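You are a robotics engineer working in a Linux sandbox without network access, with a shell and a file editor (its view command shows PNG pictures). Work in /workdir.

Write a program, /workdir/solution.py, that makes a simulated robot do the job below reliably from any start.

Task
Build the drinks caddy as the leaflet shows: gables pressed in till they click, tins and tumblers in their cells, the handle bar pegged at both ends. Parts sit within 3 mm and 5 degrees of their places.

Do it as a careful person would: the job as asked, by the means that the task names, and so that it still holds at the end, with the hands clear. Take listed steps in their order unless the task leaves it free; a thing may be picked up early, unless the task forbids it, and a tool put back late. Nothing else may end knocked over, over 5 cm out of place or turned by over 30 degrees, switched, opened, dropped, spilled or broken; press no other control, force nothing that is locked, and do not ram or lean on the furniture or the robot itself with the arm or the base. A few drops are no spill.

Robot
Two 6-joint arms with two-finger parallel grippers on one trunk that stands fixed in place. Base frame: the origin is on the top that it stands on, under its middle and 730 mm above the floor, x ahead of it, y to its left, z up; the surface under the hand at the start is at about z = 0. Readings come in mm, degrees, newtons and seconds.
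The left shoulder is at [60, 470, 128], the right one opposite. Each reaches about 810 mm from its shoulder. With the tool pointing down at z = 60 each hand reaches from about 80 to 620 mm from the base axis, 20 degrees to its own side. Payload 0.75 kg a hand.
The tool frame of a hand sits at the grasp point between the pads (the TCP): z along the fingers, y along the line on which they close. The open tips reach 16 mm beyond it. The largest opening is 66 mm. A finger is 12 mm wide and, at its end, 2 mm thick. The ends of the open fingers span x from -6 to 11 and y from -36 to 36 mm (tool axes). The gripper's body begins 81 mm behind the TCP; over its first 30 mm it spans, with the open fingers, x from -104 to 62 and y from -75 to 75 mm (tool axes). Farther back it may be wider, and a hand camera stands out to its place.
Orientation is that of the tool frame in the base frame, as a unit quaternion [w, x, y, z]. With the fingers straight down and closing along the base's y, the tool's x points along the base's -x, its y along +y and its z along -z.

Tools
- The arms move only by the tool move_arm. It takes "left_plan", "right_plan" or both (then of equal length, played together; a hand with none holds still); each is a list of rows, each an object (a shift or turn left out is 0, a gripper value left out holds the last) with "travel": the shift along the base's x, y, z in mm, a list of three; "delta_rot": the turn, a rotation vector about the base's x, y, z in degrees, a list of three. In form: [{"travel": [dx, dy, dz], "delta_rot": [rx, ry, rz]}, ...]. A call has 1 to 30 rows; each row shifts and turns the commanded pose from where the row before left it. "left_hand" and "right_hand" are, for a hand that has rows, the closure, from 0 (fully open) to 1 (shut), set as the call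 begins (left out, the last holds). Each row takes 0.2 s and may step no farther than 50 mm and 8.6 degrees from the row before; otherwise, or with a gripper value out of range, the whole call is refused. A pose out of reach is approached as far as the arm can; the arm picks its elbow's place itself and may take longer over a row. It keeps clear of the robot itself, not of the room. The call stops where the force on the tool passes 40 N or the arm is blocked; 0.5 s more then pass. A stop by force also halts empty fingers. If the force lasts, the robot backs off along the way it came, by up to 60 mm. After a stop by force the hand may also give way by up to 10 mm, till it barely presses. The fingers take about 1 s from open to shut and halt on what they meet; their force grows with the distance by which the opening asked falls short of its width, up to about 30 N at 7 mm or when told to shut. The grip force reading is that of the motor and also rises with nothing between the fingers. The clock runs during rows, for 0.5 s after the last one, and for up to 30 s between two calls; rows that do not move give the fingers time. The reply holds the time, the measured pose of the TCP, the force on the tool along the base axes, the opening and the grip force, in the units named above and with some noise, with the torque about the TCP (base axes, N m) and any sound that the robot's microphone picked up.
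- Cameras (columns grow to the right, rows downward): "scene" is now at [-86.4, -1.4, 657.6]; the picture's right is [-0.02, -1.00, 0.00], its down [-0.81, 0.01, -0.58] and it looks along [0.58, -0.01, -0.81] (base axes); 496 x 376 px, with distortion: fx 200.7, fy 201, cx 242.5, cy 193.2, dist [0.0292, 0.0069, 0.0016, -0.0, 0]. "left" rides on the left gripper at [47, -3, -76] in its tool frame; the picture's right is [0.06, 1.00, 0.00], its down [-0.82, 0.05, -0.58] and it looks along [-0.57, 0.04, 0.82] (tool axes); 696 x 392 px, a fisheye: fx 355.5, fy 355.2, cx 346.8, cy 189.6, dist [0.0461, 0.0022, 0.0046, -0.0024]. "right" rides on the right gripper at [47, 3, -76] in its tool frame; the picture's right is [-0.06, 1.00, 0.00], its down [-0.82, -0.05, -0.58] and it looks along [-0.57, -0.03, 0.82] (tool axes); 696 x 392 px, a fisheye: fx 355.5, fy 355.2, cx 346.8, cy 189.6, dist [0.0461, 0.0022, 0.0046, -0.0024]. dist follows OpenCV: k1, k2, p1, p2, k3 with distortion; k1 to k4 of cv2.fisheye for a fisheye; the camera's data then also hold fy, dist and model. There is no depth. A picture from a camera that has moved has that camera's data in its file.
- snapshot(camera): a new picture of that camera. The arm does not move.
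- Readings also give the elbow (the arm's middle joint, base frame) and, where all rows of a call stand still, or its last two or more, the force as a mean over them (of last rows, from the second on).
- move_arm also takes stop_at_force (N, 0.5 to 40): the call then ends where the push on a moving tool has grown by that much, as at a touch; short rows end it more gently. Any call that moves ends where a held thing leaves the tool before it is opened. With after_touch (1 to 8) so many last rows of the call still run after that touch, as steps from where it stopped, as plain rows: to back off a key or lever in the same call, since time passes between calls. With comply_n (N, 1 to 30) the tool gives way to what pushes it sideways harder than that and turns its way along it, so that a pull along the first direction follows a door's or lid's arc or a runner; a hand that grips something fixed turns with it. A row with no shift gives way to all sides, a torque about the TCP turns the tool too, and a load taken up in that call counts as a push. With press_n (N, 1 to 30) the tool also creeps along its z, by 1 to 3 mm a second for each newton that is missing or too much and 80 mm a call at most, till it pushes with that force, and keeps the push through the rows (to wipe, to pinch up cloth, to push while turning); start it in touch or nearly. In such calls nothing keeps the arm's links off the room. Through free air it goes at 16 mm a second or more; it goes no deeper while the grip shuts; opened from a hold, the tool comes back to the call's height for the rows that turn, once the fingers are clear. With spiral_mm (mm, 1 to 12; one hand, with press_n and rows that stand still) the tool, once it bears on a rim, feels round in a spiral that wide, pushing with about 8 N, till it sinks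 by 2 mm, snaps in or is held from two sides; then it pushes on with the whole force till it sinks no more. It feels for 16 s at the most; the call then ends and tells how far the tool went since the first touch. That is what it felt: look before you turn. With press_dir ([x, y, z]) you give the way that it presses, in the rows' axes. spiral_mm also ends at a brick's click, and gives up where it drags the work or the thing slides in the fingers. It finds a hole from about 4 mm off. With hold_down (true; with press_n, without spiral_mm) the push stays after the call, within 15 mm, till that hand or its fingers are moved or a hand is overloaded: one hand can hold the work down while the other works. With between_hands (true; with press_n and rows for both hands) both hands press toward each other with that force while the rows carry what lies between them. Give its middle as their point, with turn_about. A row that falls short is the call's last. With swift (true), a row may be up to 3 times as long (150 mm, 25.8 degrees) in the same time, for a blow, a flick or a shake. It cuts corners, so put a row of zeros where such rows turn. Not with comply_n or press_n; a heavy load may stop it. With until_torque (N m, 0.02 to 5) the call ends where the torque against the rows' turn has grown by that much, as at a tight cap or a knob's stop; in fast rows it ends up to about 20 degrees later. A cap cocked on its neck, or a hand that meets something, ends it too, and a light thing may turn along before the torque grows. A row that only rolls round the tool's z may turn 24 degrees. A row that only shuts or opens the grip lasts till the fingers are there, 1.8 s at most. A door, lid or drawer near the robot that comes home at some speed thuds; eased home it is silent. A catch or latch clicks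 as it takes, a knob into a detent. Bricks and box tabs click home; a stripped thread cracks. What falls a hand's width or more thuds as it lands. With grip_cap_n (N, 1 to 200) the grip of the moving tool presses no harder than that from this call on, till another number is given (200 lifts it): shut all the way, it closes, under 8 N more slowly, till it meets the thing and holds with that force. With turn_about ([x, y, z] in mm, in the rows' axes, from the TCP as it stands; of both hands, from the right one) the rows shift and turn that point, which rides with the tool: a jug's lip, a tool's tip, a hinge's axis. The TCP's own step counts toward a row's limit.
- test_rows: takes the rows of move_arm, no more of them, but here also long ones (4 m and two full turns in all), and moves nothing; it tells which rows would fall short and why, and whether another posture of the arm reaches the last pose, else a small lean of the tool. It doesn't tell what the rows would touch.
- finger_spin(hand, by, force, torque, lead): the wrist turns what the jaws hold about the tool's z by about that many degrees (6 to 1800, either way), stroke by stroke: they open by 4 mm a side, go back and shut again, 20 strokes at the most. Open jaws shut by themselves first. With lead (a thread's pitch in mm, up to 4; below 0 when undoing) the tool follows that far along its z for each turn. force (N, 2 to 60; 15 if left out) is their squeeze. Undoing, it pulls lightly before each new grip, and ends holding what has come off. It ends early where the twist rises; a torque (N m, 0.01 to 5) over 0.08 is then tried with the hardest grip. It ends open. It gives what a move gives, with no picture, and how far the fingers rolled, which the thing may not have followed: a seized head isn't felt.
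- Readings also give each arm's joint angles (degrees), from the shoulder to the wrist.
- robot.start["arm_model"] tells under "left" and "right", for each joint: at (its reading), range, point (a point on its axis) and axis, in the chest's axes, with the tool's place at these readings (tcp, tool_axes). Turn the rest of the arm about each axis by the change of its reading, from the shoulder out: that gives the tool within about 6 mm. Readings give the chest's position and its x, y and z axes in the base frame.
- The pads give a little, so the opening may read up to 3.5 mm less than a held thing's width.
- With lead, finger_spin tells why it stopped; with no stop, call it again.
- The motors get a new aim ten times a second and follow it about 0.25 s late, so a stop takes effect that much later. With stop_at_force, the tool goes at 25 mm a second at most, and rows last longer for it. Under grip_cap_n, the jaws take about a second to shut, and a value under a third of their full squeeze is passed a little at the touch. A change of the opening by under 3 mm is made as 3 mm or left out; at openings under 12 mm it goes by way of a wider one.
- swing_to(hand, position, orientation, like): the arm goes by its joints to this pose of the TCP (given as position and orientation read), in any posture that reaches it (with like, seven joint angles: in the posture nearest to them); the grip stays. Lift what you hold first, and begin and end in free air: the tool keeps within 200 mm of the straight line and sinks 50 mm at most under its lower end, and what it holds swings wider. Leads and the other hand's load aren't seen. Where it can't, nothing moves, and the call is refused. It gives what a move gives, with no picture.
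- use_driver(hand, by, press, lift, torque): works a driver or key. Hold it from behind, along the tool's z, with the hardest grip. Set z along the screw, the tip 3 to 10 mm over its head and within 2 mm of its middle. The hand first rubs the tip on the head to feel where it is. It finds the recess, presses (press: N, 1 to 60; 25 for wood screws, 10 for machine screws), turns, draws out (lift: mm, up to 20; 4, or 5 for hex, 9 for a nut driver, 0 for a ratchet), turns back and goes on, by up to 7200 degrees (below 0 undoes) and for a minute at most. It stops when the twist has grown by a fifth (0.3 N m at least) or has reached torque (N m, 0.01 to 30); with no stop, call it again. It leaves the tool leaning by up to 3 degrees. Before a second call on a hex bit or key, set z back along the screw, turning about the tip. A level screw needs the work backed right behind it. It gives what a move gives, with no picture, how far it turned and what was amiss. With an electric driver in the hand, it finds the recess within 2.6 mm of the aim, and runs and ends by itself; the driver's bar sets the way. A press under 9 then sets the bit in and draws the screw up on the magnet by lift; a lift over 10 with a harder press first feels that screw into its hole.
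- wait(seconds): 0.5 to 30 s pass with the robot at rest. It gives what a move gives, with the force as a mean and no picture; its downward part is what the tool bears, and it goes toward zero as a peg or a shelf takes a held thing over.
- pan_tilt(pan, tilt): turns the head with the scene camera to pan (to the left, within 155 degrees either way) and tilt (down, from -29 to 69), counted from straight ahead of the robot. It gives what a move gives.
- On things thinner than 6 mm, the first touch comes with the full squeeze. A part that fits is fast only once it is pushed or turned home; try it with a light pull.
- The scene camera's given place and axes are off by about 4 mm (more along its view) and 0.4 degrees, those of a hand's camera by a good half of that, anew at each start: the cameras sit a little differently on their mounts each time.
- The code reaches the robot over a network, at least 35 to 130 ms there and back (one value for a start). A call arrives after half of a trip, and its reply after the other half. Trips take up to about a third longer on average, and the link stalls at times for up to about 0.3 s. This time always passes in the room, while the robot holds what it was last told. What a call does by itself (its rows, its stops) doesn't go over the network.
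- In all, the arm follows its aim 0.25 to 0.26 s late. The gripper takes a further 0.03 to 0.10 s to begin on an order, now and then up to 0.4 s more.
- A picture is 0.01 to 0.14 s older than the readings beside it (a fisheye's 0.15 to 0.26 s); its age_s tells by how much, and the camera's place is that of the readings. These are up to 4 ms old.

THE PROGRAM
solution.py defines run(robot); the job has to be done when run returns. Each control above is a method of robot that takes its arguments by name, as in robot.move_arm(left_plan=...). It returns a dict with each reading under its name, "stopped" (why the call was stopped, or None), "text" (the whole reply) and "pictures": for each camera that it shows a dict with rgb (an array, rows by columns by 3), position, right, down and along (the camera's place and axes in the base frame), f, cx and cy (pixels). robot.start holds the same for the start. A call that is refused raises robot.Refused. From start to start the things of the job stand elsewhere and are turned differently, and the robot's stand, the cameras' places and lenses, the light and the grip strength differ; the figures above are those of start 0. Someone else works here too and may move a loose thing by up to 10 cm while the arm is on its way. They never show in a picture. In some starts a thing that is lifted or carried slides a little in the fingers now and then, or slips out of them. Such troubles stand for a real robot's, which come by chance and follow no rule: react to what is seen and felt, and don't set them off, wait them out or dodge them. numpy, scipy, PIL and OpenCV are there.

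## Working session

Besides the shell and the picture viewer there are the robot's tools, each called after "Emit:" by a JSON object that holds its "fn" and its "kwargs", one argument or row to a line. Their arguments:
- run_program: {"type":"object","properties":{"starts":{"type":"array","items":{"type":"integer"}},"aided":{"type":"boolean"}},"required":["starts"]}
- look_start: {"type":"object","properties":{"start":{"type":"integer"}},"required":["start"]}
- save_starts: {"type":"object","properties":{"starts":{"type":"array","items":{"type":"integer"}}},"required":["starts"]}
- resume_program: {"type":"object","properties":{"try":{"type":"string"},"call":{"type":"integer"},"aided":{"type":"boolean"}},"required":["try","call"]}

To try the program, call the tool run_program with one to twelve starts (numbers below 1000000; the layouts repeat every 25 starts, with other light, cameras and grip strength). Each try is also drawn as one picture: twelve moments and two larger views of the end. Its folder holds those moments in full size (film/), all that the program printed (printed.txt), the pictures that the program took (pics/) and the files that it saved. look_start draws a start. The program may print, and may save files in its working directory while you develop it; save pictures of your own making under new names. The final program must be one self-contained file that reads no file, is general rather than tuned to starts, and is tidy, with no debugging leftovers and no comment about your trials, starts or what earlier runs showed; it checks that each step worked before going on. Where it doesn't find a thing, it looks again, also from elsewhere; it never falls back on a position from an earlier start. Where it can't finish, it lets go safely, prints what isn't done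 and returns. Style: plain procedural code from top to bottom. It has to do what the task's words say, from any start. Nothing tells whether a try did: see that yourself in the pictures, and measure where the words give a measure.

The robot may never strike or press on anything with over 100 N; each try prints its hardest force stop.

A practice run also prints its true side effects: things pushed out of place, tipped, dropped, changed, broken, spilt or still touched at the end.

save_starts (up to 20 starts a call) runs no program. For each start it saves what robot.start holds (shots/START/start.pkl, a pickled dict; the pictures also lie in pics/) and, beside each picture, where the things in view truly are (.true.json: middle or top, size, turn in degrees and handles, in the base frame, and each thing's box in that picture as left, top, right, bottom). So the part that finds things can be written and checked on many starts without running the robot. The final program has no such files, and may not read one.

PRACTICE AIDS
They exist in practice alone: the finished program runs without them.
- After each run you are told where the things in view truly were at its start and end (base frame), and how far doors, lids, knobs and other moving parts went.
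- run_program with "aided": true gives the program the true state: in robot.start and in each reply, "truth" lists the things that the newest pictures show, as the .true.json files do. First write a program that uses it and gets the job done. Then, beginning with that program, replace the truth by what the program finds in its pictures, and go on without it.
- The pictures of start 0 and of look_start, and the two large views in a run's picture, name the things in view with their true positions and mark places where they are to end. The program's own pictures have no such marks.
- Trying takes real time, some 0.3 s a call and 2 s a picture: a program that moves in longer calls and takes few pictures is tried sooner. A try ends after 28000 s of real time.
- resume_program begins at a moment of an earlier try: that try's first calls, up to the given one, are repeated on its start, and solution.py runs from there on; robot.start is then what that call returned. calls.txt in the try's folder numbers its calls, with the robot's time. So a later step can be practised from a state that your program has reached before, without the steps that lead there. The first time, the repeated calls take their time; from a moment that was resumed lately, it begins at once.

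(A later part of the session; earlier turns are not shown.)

```bash
cd /workdir && cat src/b_shapes.py && cat src/k_job.py
```

```text
# ---------------------------------------------------------------- shapes
#
# A shape is a union of convex pieces. It has marks along its outer edges: a point, the edge's
# direction and the normals of the two faces that meet there.

def box(x0, x1, y0, y1, z0, z1):
    return np.array(list(itertools.product((x0, x1), (y0, y1), (z0, z1))), float)


def slab(*corners):
    """A piece of 6 mm board, from its outline in x and z."""
    return np.array([[x, y, z] for x, z in corners for y in (-3, 3)], float)


def round_piece(*rings, sides=24):
    """A turned piece, from radii and heights."""
    angles = np.arange(sides) * 2 * math.pi / sides
    return np.array([[r * math.cos(a), r * math.sin(a), z] for r, z in rings for a in angles])


def depth_in(shape, points):
    """How far points lie outside a shape (near corners, somewhat less); negative inside."""
    heights = points @ shape.planes[:, :3].T + shape.planes[:, 3]
    return np.maximum.reduceat(heights, shape.firsts, axis=1).min(1)


def make_shape(colour, pieces, spacing=5.0):
    planes, firsts, marks = [], [], []
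    for corners in pieces:
        hull = ConvexHull(corners)
        firsts.append(len(planes))
        planes += list(hull.equations[np.unique(hull.equations.round(4) + 0, axis=0, return_index=True)[1]])
        for i, j in itertools.product(range(len(hull.simplices)) if spacing else (), range(3)):
            one, two = hull.equations[i, :3], hull.equations[hull.neighbors[i, j], :3]
            if i < hull.neighbors[i, j] and one @ two < 0.9999:
                a, b = corners[np.delete(hull.simplices[i], j)]
                count = max(1, round(norm(b - a) / spacing))
                marks += [[a + (b - a) * (k + 0.5) / count, unit(b - a), one, two] for k in range(count)]
    corners = np.vstack(pieces)
    shape = Record(colour=colour, planes=np.array(planes), firsts=np.array(firsts), corners=corners,
                   low=corners.min(0), high=corners.max(0))
    point, along, one, two = np.array(marks).reshape(-1, 4, 3).transpose(1, 0, 2)
    cosine = (one * two).sum(1, keepdims=True)
    probes = (one + two, 0.5 * one - unit(two - cosine * one), 0.5 * two - unit(one - cosine * two))
    keep = np.all([depth_in(shape, point + 0.2 * probe) > 0 for probe in probes], axis=0)
    shape.marks, shape.along, shape.one, shape.two = point[keep], along[keep], one[keep], two[keep]
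    return shape


def notched(length, notches, from_top):
    """A 50 mm board with half-laps."""
    root, rim, lead = (25, 50, 46) if from_top else (25, 0, 4)
    pieces = [box(-length / 2, length / 2, -3, 3, root, 50 - rim)]
    ends = [-length / 2] + [x + side * 3.3 for x in notches for side in (-1, 1)] + [length / 2]
    for a, b in zip(ends[::2], ends[1::2]):
        cut_a, cut_b = 1.7 * (a > ends[0]), 1.7 * (b < ends[-1])
        pieces.append(slab((a, root), (b, root), (a, lead), (b, lead), (a + cut_a, rim), (b - cut_b, rim)))
    return pieces


def floor_pieces():
    strips = [box(-117, 117, a, b, -12, 0) for a, b in ((-83, -45.3), (-20.7, 20.7), (45.3, 83))]
    ends = [-117] + [x + side * 3.3 for x in (-99, -33, 33, 99) for side in (-1, 1)] + [117]
    return strips + [box(a, b, y - 12.3, y + 12.3, -12, 0) for a, b in zip(ends[::2], ends[1::2]) for y in (-33, 33)]


def cheeks(length, slots):
    return [box(-length / 2, length / 2, y + side * 3.6, y + side * 8.8, 10, 30) for y in slots for side in (-1, 1)]


HOLE_SPOT, HOLE_HEIGHT = 111.0, 128.0


def bar_pieces():
    """A square bar with tapered ends, and a ring of wedges round each of its holes."""
    ways = np.array([rz(angle)[:, 0] for angle in np.linspace(0, 360, 17)])
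    rim, outline = 3.3 * ways, 8 * ways / np.abs(ways).max(1, keepdims=True)
    end = [np.vstack([box(119, 122, -8, 8, -8, 8), box(126, 126, -6, 6, -6, 6)])]
    end += [np.array([p + [HOLE_SPOT, 0, z] for p in (*rim[i:i + 2], *outline[i:i + 2]) for z in (-8, 8)]) for i in range(16)]
    return [box(-103, 103, -8, 8, -8, 8)] + [piece * [side, 1, 1] for piece in end for side in (-1, 1)]


TABS = [box(x - 12, x + 12, -3, 3, -11, 0) for x in (-33, 33)]
NECK = [slab((-40, 50), (40, 50), (-21, 119.5), (21, 119.5)),
        box(-21, -8.5, -3, 3, 119.5, 136.5), box(8.5, 21, -3, 3, 119.5, 136.5),
        slab((-21, 136.5), (21, 136.5), (-21, 139), (21, 139), (-13, 147), (13, 147))]
PLATE_SLOTS = (-67.5, -22.5, 22.5, 67.5)
RAIL_SLOTS = (0, -45, -90)
RIM_SECTION = ((25.0, 76), (25.9, 76), (25.9, 83.4), (27.2, 83.4))
TIN = [round_piece((26.5, 4), (26.5, 88)), box(-1, 1, -1, 1, 0, 4)]  # a stub stands for the unpainted foot
TUMBLER_RIM = [np.array([rz(angle + side) @ [r, 0, z] for side in (0, 15) for r, z in RIM_SECTION]) for angle in range(0, 360, 15)]
SHAPES = {
    "floor": make_shape("wood", floor_pieces()),
    "divider": make_shape("wood", notched(162, (-66, 0, 66), True) + TABS),
    "gable": make_shape("red", notched(162, (-66, 66), True) + TABS + NECK),
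    "middle rail": make_shape("wood", notched(190, (-33, 33), False)),
    "side rail": make_shape("blue", notched(230, (-99, -33, 33, 99), False)),
    "bar": make_shape("brown", bar_pieces()),
    "peg": make_shape("peg", [round_piece((8, 0), (8, 23), (7.8, 24), (7.2, 25), (6.2, 25.7), (5, 26), sides=16),
                              round_piece((1.5, -26), (2.6, -23), (3, -19), (3, 0), sides=16)], 2.0),
    "orange tin": make_shape("orange", TIN),
    "lemon tin": make_shape("yellow", TIN),
    "berry tin": make_shape("purple", TIN),
    "tumbler": make_shape("steel", [round_piece((22, 0), (25.9, 76))] + TUMBLER_RIM, 3.5),
    "plate rack": make_shape("wood", [box(-60, 60, -82.5, 82.5, 0, 10)] + cheeks(110, PLATE_SLOTS), 8.0),
    "rail rack": make_shape("wood", [box(-90, 90, -105, 65, 0, 10), box(-50, 50, 37.5, 62.5, 10, 40)]
                            + cheeks(170, RAIL_SLOTS), 8.0),
}
MOUTH = make_shape("dark steel", [round_piece((25.5, 83.5), (25.5, 84))])
LIDS = {kind: make_shape(SHAPES[kind].colour, [round_piece((26.5, 64), (26.5, 88))])
        for kind in ("orange tin", "lemon tin", "berry tin")}
TELLING = dict(LIDS, tumbler=MOUTH)
FINGER_SECTIONS = np.array([(-29, 30, 4, 25, -70), (-29, 30, 4, 25, -52), (-16, 17, 0, 15, -22), (-2.5, 9, 0, 2.5, 16.5)])
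FINGER = np.vstack([box(*section, section[-1])[::2] for section in FINGER_SECTIONS])
FINGERS = [make_shape("dark", [FINGER * [1, side, 1]], 0) for side in (-1, 1)]
FINGERTIP = np.vstack([box(-1.56, 8.36, -0.07, 1.77, 15.6, 15.6), box(-11.6, 13.85, 2.72, 13.88, -12, -12)])[::2]
FINGERTIPS = [make_shape("black", [FINGERTIP * [1, side, 1]], 1.0) for side in (-1, 1)]
PALM = make_shape("dark", [box(-32, 32, -77, 77, -118, -68), box(30, 64, -14, 14, -92, -70),
                           box(-106, -30, -24, 24, -138, -82), box(-38, 38, -38, 38, -200, -118)], 12.0)


def new_body(kind, T=None, shape=None):
    return Record(kind=kind, shape=shape or SHAPES[kind], T=T)


def finger_bodies(T, opening, shapes):
    return [new_body("finger", T @ pose([0, side * opening / 2, 0]), shape) for side, shape in zip((-1, 1), shapes)]


def gripper_bodies(T, opening):
    return finger_bodies(T, opening, FINGERS) + [new_body("palm", T, PALM)]


def cast(bodies, eye, rays):
    """For each ray: how far it gets, the number of the body that it meets (-1 for none) and the normal there."""
    reach, met, normals = np.full(len(rays), 1e4), np.full(len(rays), -1), np.tile(UP, (len(rays), 1))
    for number, body in enumerate(bodies):
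        shape = body.shape
        origin, local = apply(inverse(body.T), eye), rays @ body.T[:3, :3] + 1e-9
        low, high = (shape.low - origin) / local, (shape.high - origin) / local
        near = np.flatnonzero(np.maximum(np.minimum(low, high).max(1), 0) < np.maximum(low, high).min(1))
        if not len(near):
            continue
        slopes = local[near] @ shape.planes[:, :3].T
        crossings = -(shape.planes[:, :3] @ origin + shape.planes[:, 3]) / slopes
        entries = np.where(slopes < 0, crossings, -1e6)
        enter = np.maximum.reduceat(entries, shape.firsts, axis=1)
        leave = np.minimum.reduceat(np.where(slopes > 0, crossings, 1e6), shape.firsts, axis=1)
        first = np.where((enter < leave) & (enter > 0), enter, 1e6).min(1)
        hit = first < reach[near]
        faces = np.abs(entries[hit] - first[hit, None]).argmin(1)
        reach[near[hit]], met[near[hit]] = first[hit], number
        normals[near[hit]] = shape.planes[faces, :3] @ body.T[:3, :3].T
    return reach, met, normals


def link_body(a, b, radius):
    way = unit(b - a)
    side = unit(np.cross(way, [0.1, 0.2, 1]))
    T = pose(a, np.array([side, np.cross(way, side), way]).T)
    return new_body("link", T, link_shape(round(norm(b - a)), radius))


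@functools.cache
def link_shape(length, radius):
    return make_shape("dark", [round_piece((radius, -radius), (radius, length + radius), sides=8)], 0)


# ---------------------------------------------------------------- the job

MOST_TROUBLES = 12


def new_job(robot):
    job = Record(robot=robot, arms={hand: new_arm(hand, robot.start) for hand in HANDS}, bodies=[], margin=30.0,
                 gains={camera: [] for camera in HANDS + ("scene",)}, head_error=np.eye(4), stand=None, clicked=False,
                 calibration=np.zeros(39), seats=dict(SEATS), failed_picks=[], empty_spots=[],
                 heights=np.zeros((110, 180)), walls=np.array([700.0, 570, 900]))

    def add(kind, base=None, seat=None):
        job.bodies.append(Record(kind=kind, shape=SHAPES[kind], T=None, base=base, seat=seat, done=False,
                                 last_seen=None, came_from=None))
        return job.bodies[-1]

    job.floor = add("floor")
    job.racks = [add("plate rack"), add("rail rack")]
    for kind, y in zip(("divider", "divider", "gable", "gable"), PLATE_SLOTS):
        add(kind, job.racks[0], pose([0, y, 21]))
    for kind, y in zip(("middle rail", "side rail", "side rail"), RAIL_SLOTS):
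        add(kind, job.racks[1], pose([0, y, 10]))
    for kind in ("bar", "orange tin", "lemon tin", "berry tin", "tumbler", "tumbler", "tumbler", "peg", "peg"):
        add(kind)
    return job


def get_bearings(job):
    """Finds the parts with the head camera, maps the room and calibrates the arms."""
    job.head_error = np.eye(4)
    for body in job.bodies:
        body.T = None
    views = survey(job)
    if any(body.T is None for body in [job.floor] + job.racks):
        raise Trouble("the caddy's floor or a rack of its parts is not to be seen")
    map_room(job, views)
    calibrate(job)


def prepare(job):
    for tries_left in (3, 2, 1, 0):
        try:
            get_bearings(job)
            break
        except Trouble as trouble:
            if not tries_left:
                raise
            print(f"Trying again: {trouble}.")
    job.margin = 15
    search(job, parts_of(job, "peg"), peg_block(job), 4)


def peg_block(job):
    rack = job.racks[1]
    return apply(rack.last_seen if rack.T is None else rack.T, [0, 50, 0])


def find_part(job, part):
    """Looks for a part where it was last, then with the head camera, then all round."""
    if part.last_seen is None:
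        middle = peg_block(job) if part.kind == "peg" else job.floor.T[:3, 3]
    else:
        middle = apply(part.last_seen, (part.shape.low + part.shape.high) / 2)
        if look_closely(job, part, middle):
            return
    if part.kind == "peg":
        search(job, [part], middle, 4)
        search(job, [part], peg_block(job), 4)
    search(job, [part], middle, len(SEARCH_PATTERN), [] if part.kind == "peg" else survey(job))


def tick_off(job, part, seat):
    part.done, part.base, part.seat = True, job.floor, seat


def find_missing(job, kind):
    """Looks for the caddy if it is lost, and for a part of a kind if it is lost or no other is at hand."""
    if job.floor.T is None or any(part.T is None and part.base for part in parts_of(job, kind)):
        survey(job)
    if job.floor.T is None:
        raise Trouble("the caddy is not to be seen")
    for part in parts_of(job, kind):
        if part.T is None and not holder(job) and (part.last_seen is not None or not loose_parts(job, kind)):
            find_part(job, part)
            for seat in open_seats(job, kind):
                if part.T is not None and is_seated(job, part, seat) and (kind != "gable" or job.clicked):
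                    return tick_off(job, part, seat)
    if not loose_parts(job, kind):
        raise Trouble(f"no {kind} is to be found")


def choose_tin_side(job):
    """The empty caddy is the same both ways round; the tins get the row that is easier to reach."""
    stands = np.array([job.floor.T, job.floor.T @ pose(R=rz(180))])
    if np.argmin(sum(work_costs(job, kind, stands) for kind in CANS)):
        job.seats.update({kind: [pose(-seat[:3, 3]) for seat in job.seats[kind]] for kind in CANS})


def holder(job):
    return next((arm for arm in job.arms.values() if arm.holds), None)


def pick_up(job, kind):
    if kind in CANS and not any(can.done for can in parts_of(job, *CANS)):
        choose_tin_side(job)
    job.plan = next_transfer(job, kind)
    if kind == "peg" and (job.plan is None or job.plan.cost > 2.5 * HANDOVER_COST or job.failed_picks):
        for peg in [job.plan.part] if job.plan else loose_parts(job, kind):
            if sweeping := plan_sweep(job, peg):
                sweep_out(job, peg, sweeping)
                find_missing(job, kind)
                job.plan = next_transfer(job, kind)
                break
    if job.plan is None:
        job.stand = None
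        for part in loose_parts(job, kind):
            (distrust if kind == "peg" else lose)(job, part.base or part)
        raise Trouble(f"no arm can get at the {kind}")
    try:
        take(job, job.plan)
    except Trouble:
        if job.plan.part.T is not None and len(job.failed_picks) % 3 == 2:
            lose(job, job.plan.part.base or job.plan.part)
        raise


def get_ready(job, seat):
    """Has the held part change hands till it is held well for a seat; returns the arm and the seat, suitably turned."""
    if (entered := entered_seat(job, holder(job).holds)) is not None:
        return holder(job), entered
    for _ in range(5):
        arm = holder(job)
        part, place = arm.holds, place_choice(job, arm, arm.holds, seat, arm.grip)
        present = Record(cost=0, arm=arm, hold=arm.hold, family=None, number=None, grip=arm.grip, giver=None,
                         place=place.cost if arm.hold is HANDLING[part.kind].sets[0] else np.inf)
        chain = [present] if present.place < HANDOVER_COST + 25 else plan_holds(job, part, seat, present)
        if chain is None:
            break
        if len(chain) == 1:
            return arm, seat @ place.turn
        hand_over(job, chain[1])
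    job.stand = None
    raise Trouble(f"no arm can take the {part.kind} to its place")


def put_in(job, kind):
    """Puts one more part of a kind into the caddy, beginning with the one in hand if there is one."""
    shifted_since = job.stand is None or norm(gap(job.stand, job.floor.T)) > 25 and not holder(job)
    if shifted_since and group_of(job, job.floor)[1:]:
        move_caddy(job)
    if not holder(job):
        if kind == "bar":
            review(job, *CANS)
        pick_up(job, kind)
    arm, seat = get_ready(job, job.plan.seat)
    part = arm.holds
    set_in(job, arm, seat)
    if kind == "peg":
        slide_bar(job, arm, seat, 0, HOLE_SPOT - (len(open_seats(job, kind)) > 1))
    tick_off(job, part, shifted(seat, gap(seat, inverse(job.floor.T) @ part.T)[:3] * [1, 0, 0]) if kind == "bar" else seat)
    let_go(job, arm, HANDLING[kind].retreat)
    views = [look(job, hand) for hand in [arm.hand] + [OTHER[arm.hand]] * (kind == "peg")]
    check_seats(job, [part] if kind in (*CANS, "bar", "peg") else [], views)


def review(job, *kinds):
    """Looks into the caddy from two sides and checks the parts of some kinds."""
    check_seats(job, parts_of(job, *kinds), look_twice(job, apply(job.floor.T, 70 * UP), (230, 280)))


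def build(job):
    """Puts the parts in, in the leaflet's order. After a trouble it goes on from where things are."""
    troubles = dict.fromkeys([*SEATS, None], 0)
    while True:
        kind = next_kind(job)
        try:
            if kind is None:
                return review(job, *CANS, "peg")
            if holder(job) and troubles[kind] % 4 == 3:
                set_aside(job, holder(job))
            find_missing(job, kind)
            if next_kind(job) == kind and loose_parts(job, kind):
                put_in(job, kind)
        except (Trouble, job.robot.Refused) as trouble:
            troubles[kind] += 1
            if troubles[kind] > MOST_TROUBLES:
                raise
            print(f"Trying again: {trouble}.")


def leave(job):
    """Lays down what the hands hold and takes them away."""
    for arm in job.arms.values():
        with contextlib.suppress(Trouble, job.robot.Refused):
            if arm.holds:
                set_aside(job, arm)
    for arm in job.arms.values():
        with contextlib.suppress(Trouble, job.robot.Refused):
            park(job, arm)


def run(robot):
    job = new_job(robot)
    try:
        prepare(job)
        build(job)
        print("The caddy is built.")
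    except (Trouble, robot.Refused) as trouble:
        left = [f"{len(open_seats(job, kind))} x {kind}" for kind in SEATS if open_seats(job, kind)]
        print(f"Giving up: {trouble}. Not done: {', '.join(left) or 'the last check'}.")
    leave(job)
```

```bash
cd /workdir && cat src/g_planning.py
```

```text
# ---------------------------------------------------------------- choosing holds
#
# A grip is the tool's pose in a part's frame. Of each kind's sets of grips, the first is the one with
# which it is set in; the others serve to pick it up where it lies awkwardly, and to hand it over.

PAD = np.array([2.5, 0.0, 10.0])
TILTS = (0, 15, -15, 30, -30, 45, -45)
ALL_ROUND = range(-150, 181, 30)
ACROSS_Z = (rx(90), rx(90) @ rz(180))
ACROSS_X = (rx(90) @ rz(90), rx(90) @ rz(-90))


def grip_set(width, opening, spots, tilts, frames=(np.eye(3),)):
    """Grips that close along a frame's y and lean about it, with the middle of the pads on one of the spots."""
    choices = list(itertools.product(np.array(spots, float), tilts, frames))
    return Record(width=width, opening=opening,
                  grips=np.array([pose(spot, frame @ ry(tilt) @ DOWN) @ pose(-PAD) for spot, tilt, frame in choices]),
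                  costs=np.array([0.3 * min(60, abs(tilt - tilts[0])) + 0.4 * norm(np.abs(spot) - np.abs(spots[0]))
                                  for spot, tilt, _ in choices]))


def handling(way, gates, slack, hover, step, *sets, skew=0, retreat=45):
    """The way out of a kind's seat; how far out it passes narrow openings, and how far off it may be there;
    how far before the first it is measured; the turns that leave it the same; its sets of grips;
    the turn with which it is brought there; and how far the fingers draw back from it."""
    return Record(way=np.array(way, float), gates=gates, slack=slack, hover=hover, sets=sets, round=step < 180,
                  turns=np.array([pose(R=rz(angle)) for angle in range(0, 360, step)]), retreat=retreat,
                  arrival=pose((gates[0] + hover) * np.array(way), rz(skew)))


def face_spots(xs, zs):
    return [(side * x, 0, z) for z in zs for x in xs for side in ((1, -1) if x else (1,))]


def board_handling(gate, slack, hover, spots, edge_spots, skew=0):
    return handling(UP, [gate], slack, hover, 180, grip_set(6, 24, spots, TILTS),
                    grip_set(50, 64, [(x, -5, 25) for x in edge_spots], (0, 20, -20), ACROSS_Z),
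                    grip_set(6, 24, face_spots((14, 50), (17, 33)), ALL_ROUND), skew=skew)


def can_handling(height):
    return handling(UP, [50], 2.5, 45, 15, grip_set(53, 66, face_spots([0], (height - 16, height - 9)), TILTS + (60, -60)),
                    grip_set(50, 66, face_spots([0], (18, 44, 70)), ALL_ROUND))


HANDLING = {
    "divider": board_handling(11, 1.0, 20, face_spots((14, 30, 45), (22, 33)), (13, -13)),
    "gable": handling(UP, [11], 1.0, 20, 180, grip_set(6, 24, face_spots([0], [90]), TILTS),
                      grip_set(42, 60, [(0, -5, 128)], (0, 20, -20), ACROSS_X),
                      grip_set(6, 24, face_spots((0, 20), (20, 60, 100)) + face_spots([52], [25]), ALL_ROUND), retreat=75),
    "middle rail": board_handling(25, 1.5, 45, face_spots((0, 12, 52), [33]), (0, 55, -55), skew=33),
    "side rail": board_handling(25, 1.5, 45, face_spots((0, 12, 55), [33]), (0, 60, -60)),
    "orange tin": can_handling(88), "lemon tin": can_handling(88), "berry tin": can_handling(88),
    "tumbler": can_handling(84),
    "bar": handling([-1, 0, 0], [228, 30], 1.6, 20, 180, grip_set(16, 36, [(-115, 0, 3)], (-35, -25, -45)),
                    grip_set(16, 36, face_spots((0, 60), [2]), TILTS), grip_set(16, 36, [(0, -2, 0)], TILTS, ACROSS_Z)),
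    "peg": handling(UP, [26], 0.9, 20, 15, grip_set(16, 28, face_spots([0], (17, 20, 13)), TILTS + (60, -60, 90, -90)),
                    grip_set(52, 64, [(0, -2, 0), (0, -3.5, 0), (2.5, -2, 0), (-2.5, -2, 0)], TILTS[:5], ACROSS_Z),
                    grip_set(6, 16, face_spots([0], [-13]), ALL_ROUND)),
}
SEATS = {
    "divider": [pose([x, 0, 0], rz(90)) for x in (-33, 33)],
    "gable": [pose([x, 0, 0], rz(90)) for x in (-99, 99)],
    "middle rail": [pose()],
    "side rail": [pose([0, y, 0]) for y in (-66, 66)],
    "orange tin": [pose([-66, 33, 0])], "lemon tin": [pose([0, 33, 0])], "berry tin": [pose([66, 33, 0])],
    "tumbler": [pose([x, -33, 0]) for x in (-66, 0, 66)],
    "bar": [pose([0, 0, HOLE_HEIGHT])],
    "peg": [pose([x, 0, HOLE_HEIGHT + 8]) for x in (-HOLE_SPOT, HOLE_SPOT)],
}
PLATES, RAILS = ("divider", "gable"), ("middle rail", "side rail")
CANS = ("orange tin", "lemon tin", "berry tin", "tumbler")
LEAST_ROOM, DEEPEST_GRAZE = 1.0, 1.5
HANDOVER_COST = 40.0
PALM_CORNERS = np.array([[0, -77, -70], [0, 77, -70], [64, 0, -80], [-106, 0, -82], [-106, 0, -138], [0, 0, -200], [0, 0, 0]])


def pick_poses(part, grips):
    """For each grip and turn: the tool's poses before the grasp, at it, and after the lift."""
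    T = part.T @ HANDLING[part.kind].turns @ grips[:, None]
    return np.stack([T @ pose(-50 * UP), T, pose(45 * UP) @ T], 2)


def place_poses(kind, seat, grips):
    """For each grip and turn: the tool's poses from before the entry to the seat, and after letting go."""
    rules = HANDLING[kind]
    shorts = np.linspace(rules.gates[0] + rules.hover, 0, 2 + rules.gates[0] // 70)
    poses = [seat @ rules.turns @ T @ grips[:, None] for T in [rules.arrival] + [pose(short * rules.way) for short in shorts]]
    return np.stack(poses + [poses[-1] @ pose(-rules.retreat * UP)], 2)


def reach_costs(job, arm, poses):
    """The postures for rows of poses, and for each row a cost that grows near the joints' limits.

    It is infinite where the arm cannot get there, or would plainly meet the room or the head's post."""
    paths = postures(arm, poses)
    spare = spare_of(paths).min(-1)
    swing, raised = np.radians(paths[..., 0]), np.radians(paths[..., 1])
    bend = SHOULDER[arm.hand][:2] + ELBOW[2] * np.sin(raised)[..., None] * np.stack([np.cos(swing), np.sin(swing)], -1)
    palm = poses[..., None, :3, 3] + PALM_CORNERS @ np.swapaxes(poses[..., :3, :3], -1, -2)
    free = (bend @ WALL_WAYS.T < job.walls - BEND_RADIUS - 4).all(-1)
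    free &= (((palm[..., 0] > 60) | (np.abs(palm[..., 1]) > 60)) & (above_ground(job, palm) > 5)).all(-1)
    smooth = np.abs(np.diff(paths, axis=-2)).max((-1, -2), initial=0) < 45
    return paths, np.where((spare > 3) & smooth & free.all(-1), 150 / np.maximum(spare - 1, 1), np.inf)


def best_row(job, arm, poses, points, bodies, more=0):
    """The cost and the number of the row of poses that is easiest to reach and leaves most room."""
    paths, costs = reach_costs(job, arm, poses)
    costs, best = costs + more, (np.inf, 0)
    for row in np.argsort(costs):
        if costs[row] >= best[0]:
            break
        room = clearance(job, arm, paths[row], points, bodies, 10)
        if room > -DEEPEST_GRAZE:
            best = min(best, (costs[row] + 60 / max(room, LEAST_ROOM) - 6 + 30 * max(0, LEAST_ROOM - room), row))
    return best


def fits_round(part, grip, opening):
    return depth_in(part.shape, apply(grip, hand_points(opening))).min() > LEAST_ROOM


def pick_choice(job, arm, part, hold, number, ignored=()):
    """How an arm would pick a part up with one of a set's grips, and at what cost."""
    grip, cost, row = hold.grips[number], np.inf, 0
    if fits_round(part, grip, hold.opening):
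        cost, row = best_row(job, arm, pick_poses(part, grip[None])[0], hand_points(hold.opening),
                             fixed_obstacles(job, [part, *ignored]))
    cost += 25 * sum(plan.part is part and plan.arm is arm and (plan.grip == grip).all() for plan in job.failed_picks)
    return Record(cost=cost + hold.costs[number], part=part, arm=arm, hold=hold, grip=grip, turn=HANDLING[part.kind].turns[row])


def place_choice(job, arm, part, seat, grip):
    """What it costs to set a part in with a grip, and how it is best turned in its seat."""
    rules, seat, bodies = HANDLING[part.kind], job.floor.T @ seat, fixed_obstacles(job, [part])
    poses, hole = place_poses(part.kind, seat, grip[None])[0], seat[:3, 3] + UP
    to_camera = unit((poses[:, -2] @ arm.camera)[:, :3, 3] - hole)
    blind = part.kind == "peg" and (cast(bodies, hole, to_camera)[0] < 80) | (to_camera[:, 2] > 0.91)
    cost, row = best_row(job, arm, poses, hand_points(rules.sets[0].width + 4), bodies, 15 * blind)
    return Record(cost=cost, turn=rules.turns[row])


def cheapest(bounds, evaluate):
    """The cheapest of some choices, from lower bounds of their costs and a function for the whole; None if none will do."""
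    best = Record(cost=np.inf)
    for bound, *choice in sorted(bounds, key=lambda item: item[0]):
        if bound >= best.cost:
            break
        best = min(best, evaluate(*choice), key=lambda found: found.cost)
    return best if best.cost < np.inf else None


def with_cost(choice, more):
    return Record(**dict(vars(choice), cost=choice.cost + more))


def plan_direct(job, part, seat):
    """The best way for one arm to pick a part up and set it into a seat."""
    hold = HANDLING[part.kind].sets[0]
    picks, places = pick_poses(part, hold.grips), place_poses(part.kind, job.floor.T @ seat, hold.grips)

    def evaluate(arm, number):
        pick = pick_choice(job, arm, part, hold, number)
        return with_cost(pick, place_choice(job, arm, part, seat, pick.grip).cost if pick.cost < np.inf else 0)

    return cheapest([(cost, arm, number) for arm in job.arms.values() for number, cost in enumerate(
        hold.costs + reach_costs(job, arm, picks)[1].min(1) + reach_costs(job, arm, places)[1].min(1))], evaluate)


def placing_costs(job, arm, part, seat):
    """For each set of grips: what it costs an arm to set a part into a seat with each of them."""
    first, *others = HANDLING[part.kind].sets
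    return [np.array([place_choice(job, arm, part, seat, grip).cost for grip in first.grips])] + [
        hold.costs + np.inf for hold in others]


def room_beside(giver, points, grips):
    """How far points on a hand that takes a part over with some grips stay from the hand that holds it and lets go."""
    bodies = gripper_bodies(giver.grip, giver.hold.width)
    bodies += [body for back in (0, 15, 30) for body in gripper_bodies(giver.grip @ pose(-back * UP), giver.hold.width + 6)[:2]]
    points = (points @ np.swapaxes(grips[..., :3, :3], -1, -2) + grips[..., None, :3, 3]).reshape(-1, 3)
    depths = np.min([depth_in(body.shape, apply(inverse(body.T), points)) for body in bodies], axis=0)
    return depths.reshape(grips.shape[:-2] + (-1,)).min(-1)


@functools.cache
def offering_poses(hand):
    """Random poses of the tool, well above the table, that an arm reaches with ease."""
    random = np.random.default_rng(4)
    T = np.tile(np.eye(4), (40000, 1, 1))
    T[:, :3, :3] = Rotation.from_quat(random.normal(size=(len(T), 4))).as_matrix()
    T[:, :3, 3] = random.uniform([200, -200, 130], [500, 260, 330], (len(T), 3))
    return T[(spare_of(solve_joints(hand, T)) > 8) & (T[:, 2, 2] < 0.3)]


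def plan_meeting(job, part, giver, taker):
    """The pose of a part at which two arms are at ease and clear of all things while it changes hands, and its cost."""
    T = offering_poses(giver.arm.hand) @ inverse(giver.grip)
    T = T[spare_of(postures(taker.arm, T @ taker.turn @ taker.grip)) > 5]
    (giving, costs), (taking, more) = (reach_costs(job, arm, np.stack([T @ grip, T @ grip @ pose(-back * UP)], 1))
                                       for arm, grip, back in ((giver.arm, giver.grip, 90), (taker.arm, taker.turn @ taker.grip, 50)))
    over_caddy = (np.abs((inverse(job.floor.T) @ T)[:, :2, 3]) < [140, 105]).all(1)
    costs = costs + more + 0.05 * T[:, 2, 3] + 8 * over_caddy + 0.02 * np.abs(giving[:, 0] - giver.arm.q).max(1) - 20
    bodies, held = fixed_obstacles(job, [part]), hand_points(giver.hold.width, part, giver.grip)

    def evaluate(row):
        room = clearance(job, giver.arm, giving[row], held, bodies, 24)
        if room > 8:
            links = arm_bodies(giver.arm, giving[row, 0])[3:]
            room = min(room, clearance(job, taker.arm, taking[row], hand_points(FULL_OPENING), bodies + links, 24))
        return Record(cost=costs[row] + 480 / min(room, 24) - 20 if room > 8 else np.inf, T=T[row])

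    rows = np.argsort(costs)
    return cheapest([(costs[row], row) for row in np.r_[rows[:30], rows[30:400:4]]], evaluate)


def takeovers(job, part, giver):
    """The holds with which the other arm may be able to take a part over, with the least that they cost."""
    rules, arm = HANDLING[part.kind], job.arms[OTHER[giver.arm.hand]]
    turns = rules.turns[::1 + rules.round]
    for family, hold in enumerate(rules.sets):
        grips = turns @ hold.grips[:, None]
        costs = giver.cost + HANDOVER_COST + hold.costs[:, None] + 8 * (1 + grips[..., :3, 2] @ giver.grip[:3, 2])
        shut = hand_points(hold.width)
        points = np.vstack([hand_points(hold.opening)[::11], shut[shut[:, 2] > 5]])
        for number, row in np.argwhere(room_beside(giver, points, grips) > 2.5):
            yield Record(cost=costs[number, row], arm=arm, hold=hold, family=family, number=number,
                         grip=hold.grips[number], turn=turns[row], giver=giver)


def check_takeover(job, part, taker):
    """A hold that is taken over, with its whole cost and the meeting for it."""
    grip, points = taker.turn @ taker.grip, hand_points(taker.hold.opening)
    points = np.vstack([points, points - 20 * UP, points - 40 * UP, hand_points(taker.hold.width)])
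    room = min(12, room_beside(taker.giver, points, grip)) if fits_round(part, grip, taker.hold.opening) else 0
    taker.meeting = plan_meeting(job, part, taker.giver, taker) if room > 2.5 else None
    return with_cost(taker, 60 / room - 5 + taker.meeting.cost if taker.meeting else np.inf)


def first_holds(job, part):
    """The holds with which a part may be picked up, with the least that they cost."""
    for arm, (family, hold) in itertools.product(job.arms.values(), enumerate(HANDLING[part.kind].sets)):
        for number, cost in enumerate(hold.costs + reach_costs(job, arm, pick_poses(part, hold.grips))[1].min(1)):
            yield Record(cost=cost, arm=arm, hold=hold, family=family, number=number, giver=None)


def plan_holds(job, part, seat, present=None):
    """A cheap chain of holds that leads a part to a seat, from where it lies or from the present hold; None if there is none.

    Each hold waits with a guess at the whole cost, and is checked only when it is the most promising."""
    placing = {hand: placing_costs(job, arm, part, seat) for hand, arm in job.arms.items()}
    best = {hand: (HANDLING[part.kind].sets[0].costs + placing[hand][0]).min() for hand in HANDS}
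    passing = {hand: min(1.4 * HANDOVER_COST + best[OTHER[hand]], 2.8 * HANDOVER_COST + best[hand]) for hand in HANDS}
    queue, reached, order, checks = [], set(), itertools.count(), 0

    def push(stage, step, more):
        if step.cost + more < np.inf:
            heapq.heappush(queue, (step.cost + more, next(order), stage, step))

    def push_guesses(steps):
        for step in steps:
            step.place = placing[step.arm.hand][step.family][step.number]
            push("guessed", step, 12 + min(step.place, passing[step.arm.hand]))

    if present:
        push("checked", present, 0)
    else:
        push_guesses(first_holds(job, part))
    while queue and checks < 1500:
        _, _, stage, step = heapq.heappop(queue)
        key = step.arm.hand, step.family, step.number
        if stage == "placed":
            chain = [with_cost(step, step.place)]
            while chain[0].giver:
                chain.insert(0, chain[0].giver)
            return chain
        if key in reached:
            continue
        if stage == "guessed":
            checks += 1
            vars(step).update(vars(check_takeover(job, part, step) if step.giver else
                                   pick_choice(job, step.arm, part, step.hold, step.number)))
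            push("checked", step, min(step.place, passing[step.arm.hand]))
        else:
            reached.add(key)
            push("placed", step, step.place)
            push_guesses(takeovers(job, part, step))
    return None


def plan_transfer(job, part, seat):
    """The best arm, grip and turn for picking up a part that is to go into a seat; None if there is none."""
    plan = plan_direct(job, part, seat)
    if plan is None or plan.cost > HANDOVER_COST + 30:
        chain = plan_holds(job, part, seat)
        plan = with_cost(chain[0], chain[-1].cost - chain[0].cost) if chain else plan
    if plan:
        plan.seat = seat
    return plan


# ---------------------------------------------------------------- choosing where the caddy stands

OUTLINE = SHAPES["floor"].marks[SHAPES["floor"].marks[:, 2] < -11.9][::3]
FINE = 4.0


def flat_poses(spots):
    """Poses of the caddy from rows of x, y and heading."""
    T = np.tile(pose(12 * UP), spots.shape[:-1] + (1, 1))
    T[..., :2, 3] = spots[..., :2]
    T[..., :3, :3] = Rotation.from_rotvec(spots.reshape(-1, 3)[:, 2:] * UP, degrees=True).as_matrix().reshape(T[..., :3, :3].shape)
    return T


def free_table(job, but):
    """For each spot of the table: how far it is to the nearest thing, but for some."""
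    taken = cv2.resize(np.uint8(job.heights > 0), None, fx=CELL / FINE, fy=CELL / FINE, interpolation=cv2.INTER_NEAREST)
    outlines = [apply(body.T, body.shape.corners) for body in fixed_obstacles(job, but)]
    for corners in outlines + [round_piece((100, 0)) + shoulder for shoulder in SHOULDER.values()]:
        cv2.fillConvexPoly(taken, cv2.convexHull(np.int32(((corners[:, :2] - CORNER) / FINE).round()[:, ::-1])), 1)
    spots = np.moveaxis(np.indices(taken.shape), 0, -1) * FINE + CORNER
    taken |= (spots[..., 0] < 0) | (spots @ WALL_WAYS.T > job.walls).any(-1)
    return np.float32(ndimage.distance_transform_edt(1 - taken) * FINE)


def room_on_table(free, spots):
    T = flat_poses(spots)
    points = T[..., None, :2, 3] + OUTLINE[:, :2] @ np.swapaxes(T[..., :2, :2], -1, -2)
    return sample(free, (points.reshape(-1, len(OUTLINE), 2) - CORNER)[..., ::-1] / FINE).min(1).reshape(spots.shape[:-1])


def stand_picks(job, part):
    """For each arm: the cost of picking a part up with each of its first grips, once the parts before it are gone."""
    kinds, hold = list(SEATS), HANDLING[part.kind].sets[0]
    gone = [body for body in job.bodies if body.kind in kinds[:kinds.index(part.kind) + 1] or body is job.floor]
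    return [np.array([pick_choice(job, arm, part, hold, number, gone).cost for number in range(len(hold.grips))])
            for arm in job.arms.values()]


def stand_places(job, kind, seat, stands):
    """For each arm, pose of the caddy and first grip: roughly what it costs to set a part into a seat."""
    rules, kinds = HANDLING[kind], list(SEATS)
    rows = place_poses(kind, seat, rules.sets[0].grips)[:, ::1 + 2 * rules.round]
    built = [new_body(other, T) for other in kinds[:kinds.index(kind) + 1] for T in SEATS[other] if norm(gap(T, seat)[:3]) > 1]
    points = hand_points(rules.sets[0].width + 4)
    costs = np.full((2, len(stands), len(rows)), np.inf)
    for number, row in itertools.product(range(len(rows)), range(rows.shape[1])):
        balls = np.vstack([apply(T, points) for T in rows[number, row]])
        if room_for(NOWHERE, balls, np.zeros(len(balls)), built, 2 * LEAST_ROOM) > LEAST_ROOM:
            for arm, arm_costs in zip(job.arms.values(), costs):
                found = reach_costs(job, arm, stands[:, None] @ rows[number, row, :-1])[1]
                arm_costs[:, number] = np.minimum(arm_costs[:, number], found)
    return costs


def parts_of(job, *kinds):
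    return [body for body in job.bodies if body.kind in kinds]


def open_seats(job, kind):
    return [seat for seat in job.seats[kind]
            if not any(body.done and body.kind == kind and norm(gap(body.seat, seat)[:3]) < 20 for body in job.bodies)]


def next_kind(job):
    return next((kind for kind in SEATS if open_seats(job, kind)), None)


def loose_parts(job, kind):
    return [body for body in placed_bodies(job) if body.kind == kind and not body.done]


def work_costs(job, kind, stands):
    """For each pose of the caddy: how hard it would be to put in the loose parts of a kind."""
    parts, seats, hold = loose_parts(job, kind), open_seats(job, kind), HANDLING[kind].sets[0]
    if not seats:
        return np.zeros(len(stands))
    places = [stand_places(job, kind, seat, stands) for seat in seats]
    costs = np.array([[np.minimum(HANDOVER_COST + 25 + (place + hold.costs).min((0, 2)), 250) for place in places]] * len(seats))
    for i, part in enumerate(parts):
        picks = np.array(stand_picks(job, part))
        costs[i] = np.minimum(costs[i], [(place + picks[:, None]).min((0, 2)) for place in places])
    return np.min([sum(costs[i, j] ** 2 for i, j in enumerate(order)) for order in itertools.permutations(range(len(seats)))], axis=0)


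def next_transfer(job, kind):
    """The plan for the part of a kind that is best put in next; None if there is none."""
    parts, seats = loose_parts(job, kind), open_seats(job, kind)
    for part in parts:
        if (seat := entered_seat(job, part)) is not None and (plan := plan_transfer(job, part, seat)):
            return plan
    plans = [[plan_transfer(job, part, seat) for seat in seats] for part in parts]
    orders = [[plans[i][j] for i, j in enumerate(order)] for order in itertools.permutations(range(len(seats)), len(parts))]
    best = min(orders, key=lambda order: sum(plan.cost if plan else 200 for plan in order), default=[])
    if kind == "peg" and len(seats) > 1:
        outer = np.sign(parts_of(job, "bar")[0].seat[0, 3])
        best = [plan for row in ([best] + plans) for plan in row if plan and plan.seat[0, 3] * outer >= 0][:1]
    return min(filter(None, best), key=lambda plan: plan.cost, default=None)


def spot_of(T):
    return np.r_[T[:2, 3], heading(T[:3, 0])]


def drag_route(free, start, goal, spots):
    """The places on the roomiest way, with one bend, along which the caddy can slide to a goal; None if there is none."""
    bends = np.vstack([(start + goal) / 2, spots[np.random.default_rng(3).permutation(len(spots))[:300]]])
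    bends[:, 2] = bends[0, 2] + wrap(bends[:, 2] - bends[0, 2], 180)
    shares = np.linspace(0, 1, 9)[1:, None]
    ways = np.concatenate([start + (bends[:, None] - start) * shares, bends[:, None] + (goal - bends[:, None]) * shares], 1)
    room = room_on_table(free, ways).min(1)
    length = (np.linalg.norm((bends - start) * [1, 1, 2], axis=1) + np.linalg.norm((goal - bends) * [1, 1, 2], axis=1))
    best = np.argmax(np.minimum(room, 20) - length / 25 - 100 * (room < min(10, room_on_table(free, start[None])[0] - 1)))
    return ways[best] if room[best] >= min(10, room_on_table(free, start[None])[0] - 1) else None


def better_stands(job):
    """Ways to slide the caddy to where the rest of the job is clearly easier, best first."""
    free, here = free_table(job, group_of(job, job.floor)), spot_of(job.floor.T)
    spots = np.array(list(itertools.product(range(190, 360, 20), range(-60, 260, 20), range(-90, 90, 10))), float)
    spots = np.vstack([here, spots[room_on_table(free, spots) > 16]])
    spots[:, 2] = here[2] + wrap(spots[:, 2] - here[2], 180)
    halves = (0,) if any(body.done and body.kind in CANS for body in job.bodies) else (0, 180)
    costs = np.min([sum(work_costs(job, kind, flat_poses(spots + [0, 0, half])) for kind in CANS) for half in halves], axis=0)
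    costs += sum(work_costs(job, kind, flat_poses(spots)) for kind in SEATS if kind not in CANS)
    costs[1:] += 500 * len(group_of(job, job.floor)[1:]) + 3 * np.linalg.norm((spots[1:] - here) * [1, 1, 2], axis=1)
    for number in np.argsort(costs)[:40]:
        if number == 0:
            return
        way = drag_route(free, here, spots[number], spots)
        if way is not None:
            yield way


def drag_rows(job, arm, way, hold):
    """Joint angles, a row apart, that slide the caddy along a way, with the tool at that pose in the caddy's frame."""
    stops = [job.floor.T] + [shifted(T, (job.floor.T[2, 3] - T[2, 3] - 2) * UP) for T in flat_poses(way[[7, 15]])]
    return [q for A, B in zip(stops, stops[1:]) for q in line(arm, A @ hold, B @ hold, 8)]


def plan_sweep(job, peg):
    """An arm, and its poses in the rack's frame, to push a peg out of the trough beside the pegs' block.

    None if the peg does not lie in there, or cannot be pushed out."""
    rack, rows, more = job.racks[1], [], []
    if rack.T is None or peg.T is None:
        return None
    corners, free = apply(inverse(rack.T) @ peg.T, peg.shape.corners), free_table(job, [rack, peg])
    if (np.abs(corners.mean(0) - [0, 23, 16]) > [95, 16, 10]).any():
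        return None
    for way, tilt, flip in itertools.product((1, -1), (0, 15, -15, 30, -30), (0, 180)):
        stops = np.linspace((way * corners[:, 0]).min() - 22, 92, 5)
        row = [pose([way * x, 23, 22], rx(8) @ ry(tilt) @ rz(flip) @ DOWN) @ pose(-PAD) for x in stops]
        rows.append([pose(50 * UP) @ row[0], *row, pose(50 * UP) @ row[-1]])
        landing = apply(rack.T, [[way * x, 23, 0] for x in (110, 135, 160)])[:, :2]
        room = sample(free, (landing - CORNER)[:, ::-1] / FINE).min()
        more.append(0.3 * abs(tilt) - 0.1 * stops[0] + 2 * max(0, 60 - room) if room > 15 else np.inf)

    def evaluate(arm):
        cost, row = best_row(job, arm, rack.T @ np.array(rows), hand_points(0), fixed_obstacles(job, [peg]), np.array(more))
        return Record(cost=cost, arm=arm, poses=rows[row])

    return cheapest([(-np.inf, arm) for arm in job.arms.values()], evaluate)


def plan_drag(job):
    """A way to a better place for the caddy, and a grip on one of its boards that leads it there; None if there is none."""
    group, picks = group_of(job, job.floor), None
    bodies, points = fixed_obstacles(job, group + [arm.holds for arm in job.arms.values()]), hand_points(6)
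    for way in better_stands(job):
        picks = picks or sorted((pick_choice(job, arm, board, HANDLING[board.kind].sets[0], number)
                                 for board in group if board.kind in PLATES
                                 for arm in job.arms.values() if not arm.holds
                                 for number in range(len(HANDLING[board.kind].sets[0].grips))),
                                key=lambda pick: pick.cost + 0.4 * norm((pick.part.seat @ pick.turn @ pick.grip)[:3, 3]))
        for pick in [pick for pick in picks if pick.cost < 2 * HANDOVER_COST][:40]:
            with contextlib.suppress(NoWay):
                path = drag_rows(job, pick.arm, way, pick.part.seat @ pick.turn @ pick.grip)
                if spare_of(np.array(path)).min() > 4 and clearance(job, pick.arm, path[::2], points, bodies) > 5:
                    return Record(**vars(pick), way=way)
    return None
```

```bash
cd /workdir && cat lf tl && sed -n 1,80p dev/ov.py && cat dev/x_drop.py
```

```text
#!/bin/bash
awk -v a=$2 -v b=$3 '{n=substr($1,2)+0} n>=a&&n<=b' /workdir/runs/$1/log.txt | grep -v "checkpoint" | grep -v -E "${5:-zzzz}" | sed -E 's/ +/ /g; s/^\[([0-9]+) [0-9]+\]/\1/; s/array//g' | cut -c1-${4:-130}
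#!/bin/bash
# tl RUN pattern before lines [nth]
f=$(ls -d /workdir/runs/$1*|head -1)/log.txt
n=$(grep -n "$2" $f | sed -n "${5:-1}p" | cut -d: -f1)
tail -n +$((n-${3:-10})) $f | sed -e 's/  */ /g' -e 's/\.\([] ]\)/\1/g' -e 's/\[ /[/g' -e 's/array//g' -e "s/'//g" | grep -v -E "checkpoint|^ " | cut -c1-150 | head -${4:-30}
import sys; sys.path.insert(0,'/workdir/dev')
from dbg import *
exec(source())
def draw(view,bodies,scale=2,col=(0,255,255)):
    im=cv2.resize(view.rgb.clip(0,255).astype(np.uint8),None,fx=scale,fy=scale,interpolation=cv2.INTER_CUBIC)
    eye=view.T[:3,3]
    for b in bodies:
        s=b.shape; p=apply(b.T,s.marks); r=unit(p-eye); f1=((s.one@b.T[:3,:3].T)*r).sum(1)<0; f2=((s.two@b.T[:3,:3].T)*r).sum(1)<0
        ok=np.where((s.one*s.two).sum(1)>.9,f1!=f2,f1|f2)
        d=cast(bodies,eye,r)[0]; ok&=d>np.linalg.norm(p-eye,axis=1)-1
        for u in project(view,p[ok]):
            if abs(u).max()<3000: cv2.circle(im,tuple(int(c) for c in np.round(((u+.5)*scale-.5)*16)),14,col,-1,cv2.LINE_AA,4)
    return im[::-1,::-1].copy() if view.fisheye else im
import json
KIND={'caddy floor':'floor','handle bar':'bar','handle peg':'peg','orange powder tin':'orange tin','lemon powder tin':'lemon tin','berry powder tin':'berry tin','steel tumbler':'tumbler'}
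def from_truth(things,racks=True):
    out=[]; seen=set()
    for t in things:
        k=KIND.get(t['name'],t['name']); c=np.array(t['centre'],float)
        if k not in SHAPES or (k,tuple(c)) in seen: continue
        seen.add((k,tuple(c)))
        R=rz(t['yaw']+(90 if k in('divider','gable') else 0)); s=SHAPES[k]
        b=new_body(k,pose(c-R@((s.low+s.high)/2),R)); b.tilt=t['tilt']; out.append(b)
    if racks:
        m=[b for b in out if b.kind=='middle rail']; sr=[b for b in out if b.kind=='side rail']
        if m and sr:
            T=m[0].T.copy(); T[2,3]=0
            if apply(inverse(T),sr[0].T[:3,3])[1]>0: T=T@pose(R=rz(180))
            out.append(new_body('rail rack',T))
        d=sorted([b for b in out if b.kind=='divider'],key=lambda b:b.T[1,3])
        if len(d)==2:
            T=d[0].T.copy(); T[2,3]=0
            if T[1,1]<0: T=T@pose(R=rz(180))
            out.append(new_body('plate rack',T@pose([0,67.5,0])))
    return out
def shot(s):
    S=pickle.load(open(f'/workdir/shots/{s}/start.pkl','rb')); th=[]
    for c in ['scene','left','right']: th+=json.load(open(f'/workdir/shots/{s}/pics/000_{c}.true.json'))['things']
    return S,from_truth(th)
SHOTS=list(range(30))+list(range(50,55))+list(range(75,80))
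def show(view,res,scale=2,gain=1.3):
    im=cv2.resize((view.rgb*gain).clip(0,255).astype(np.uint8),None,fx=scale,fy=scale,interpolation=cv2.INTER_CUBIC)
    for m in res.marks:
        if m.view is view:
            for u,h in zip(project(view,m.points),m.hits):
                cv2.circle(im,tuple(int(c) for c in np.round(((u+.5)*scale-.5)*16)),14,(0,255,255) if h else (255,0,255),-1,cv2.LINE_AA,4)
    return im[::-1,::-1].copy() if view.fisheye else im
CAL={'left':([0.73,-0.07,-0.14,-1.58,0.9,0.03],[-0.39,-1.07,0.51,-0.34,0.1,0.08]),'right':([-0.69,-0.21,0.12,1.51,-0.07,-2.66],[-1.1,0.49,-0.14,-0.3,0.04,0.04])}
def log_views(run,cal=CAL):
    L=load(run); out=[]; tag=''
    for n,k,r in L:
        if n=='note': tag=k.get('tag','')
        if 'left_position' in r: last=r
        if n=='snapshot':
            h=k['camera']; P=r['pictures'][h]; Ts={g:forward(g,read_joints(g,last)+cal[g][0]) for g in HANDS}; scr=[]
            for g in HANDS: scr+=gripper_bodies(Ts[g],last[g+'_grip_width'])[:2 if g==h else 3]
            T=given_pose(P) if h=='scene' else Ts[h]@inverse(forward(h,read_joints(h,last)))@given_pose(P)@twist(np.array(cal[h][1]))
            v=new_view(h,P,T,scr); v.tag=tag; v.tools=Ts; out.append(v)
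    return out
def hook_views(run):
    """views as the program saw them"""
    L=load(run); out=[]
    for i,(n,k,r) in enumerate(L):
        if n=='note' and 'screens' in k:
            h,P=list(L[i-1][2]['pictures'].items())[0]; scr=[]
            for g in HANDS: scr+=arm_bodies(Record(hand=g,q=k['qs'][g],offsets=0,base=k.get('bases',{}).get(g,np.eye(4)),opening=k['op'][g]))[:2 if g==h else 9]
            v=new_view(h,P,k['T'],scr); v.raw=P; v.rgb=v.rgb*(k['gain'] if np.ndim(k['gain']) else 1); v.k=k; v.who=k['who']; v.call=sum(1 for x in L[1:i] if x[0]!='note'); out.append(v)
    return out
def top_view(v,z=0,res=3,xr=(-250,850),yr=(-800,900)):
    x,y=np.meshgrid(np.arange(xr[1],xr[0],-res),np.arange(yr[1],yr[0],-res),indexing='ij'); u=project(v,np.stack([x,y,0*x+z],-1))
    im=(sample(v.rgb,u)*in_picture(v,u)[...,None]).clip(0,255).astype(np.uint8)
    for a in range(-200,xr[1],100): im[int((xr[1]-a)/res),::3]=255
    for a in range(yr[0]//100*100+100,yr[1],100): im[::3 if a else 1,int((yr[1]-a)/res)]=255
    return im
def truth_job(s):
    S,B=shot(s); job=new_job(Record(start=S)); B=list(B)
    for b in job.bodies:
        if b.base is None:
            m=[x for x in B if x.kind==b.kind]
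            if m: b.T=m[0].T; B=[x for x in B if x is not m[0]]
MOST_TROUBLES=6
DROP=Record(rows=None,done=set(),rng=None,prob=0.5,kinds=list(SEATS))
_take2=take
def take(job,plan):
    if DROP.rng is None: DROP.rng=np.random.default_rng(int(abs(job.robot.start['left_position'][0]*1000+job.robot.start['right_position'][1]*77))%100000)
    if plan.part.kind in DROP.kinds and id(plan.part) not in DROP.done and entered_seat(job,plan.part) is None:
        DROP.done.add(id(plan.part))
        if DROP.rng.random()<DROP.prob: DROP.rows=int(DROP.rng.integers(3,6) if DROP.rng.random()<.6 else DROP.rng.integers(7,22))
    try: _take2(job,plan)
    except Trouble: DROP.rows=None; raise
_follow=follow
def follow(job,arm,path,still=1,free=True,**o):
    if arm.holds and DROP.rows is not None:
        if len(path)<=DROP.rows: DROP.rows-=len(path)
        else:
            k,DROP.rows=DROP.rows,None
            if k: _follow(job,arm,path[:k],0,False,**o)
            P('DROP',arm.holds.kind,arm.holds.T[:3,3].round())
            _follow(job,arm,path[k:k+3],2,False,**closure(arm,arm.hold.width+7))
            if not(arm.holds.kind=='peg' and 0): set_opening(job,arm,0)
            P('not dropped'); return _follow(job,arm,path[k+3:] or path[-1:],still,False,**o)
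    return _follow(job,arm,path,still,free,**o)
_fiv2=find_in_views
def find_in_views(job,part,views,spot):
    th=job.robot.last.get('truth') or []
    if isinstance(th,dict): th=th.get('things') or sum(th.values(),[])
    th=[(t['name'],t['centre'],t['yaw'],t['tilt']) for t in th if part.kind.split()[-1] in t['name'] and part.kind.split()[0] in t['name']]
    if part.last_seen is not None:
        DROP.n=getattr(DROP,'n',0)+1
        pickle.dump(dict(bodies=[(b.kind,b.T,[i for i,x in enumerate(job.bodies) if x is b.base],b.seat,b.done,b.last_seen,b.came_from) for b in job.bodies],part=[b is part for b in job.bodies].index(True),spot=spot,truth=th,heights=job.heights,walls=job.walls,
            views=[dict(vars(v),rgb=v.rgb.clip(0,255).astype(np.uint8)) for v in views]),open('case_%d.pkl'%(job.robot.n+DBG.off),'wb'))
    r=_fiv2(job,part,views,spot)
    if th: P('  truth',[t[1:] for t in th],'found',r and apply(part.T,(part.shape.low+part.shape.high)/2).round())
    return r
def run(robot):
  try:
    job=start_job(robot); build(job); P('BUILT'); print('BUILT')
  except Exception as e: P(traceback.format_exc()); print('FAILED',repr(e)[:100]); job=DBG.job
  leave(job)
  P('cpu',time.process_time())
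```

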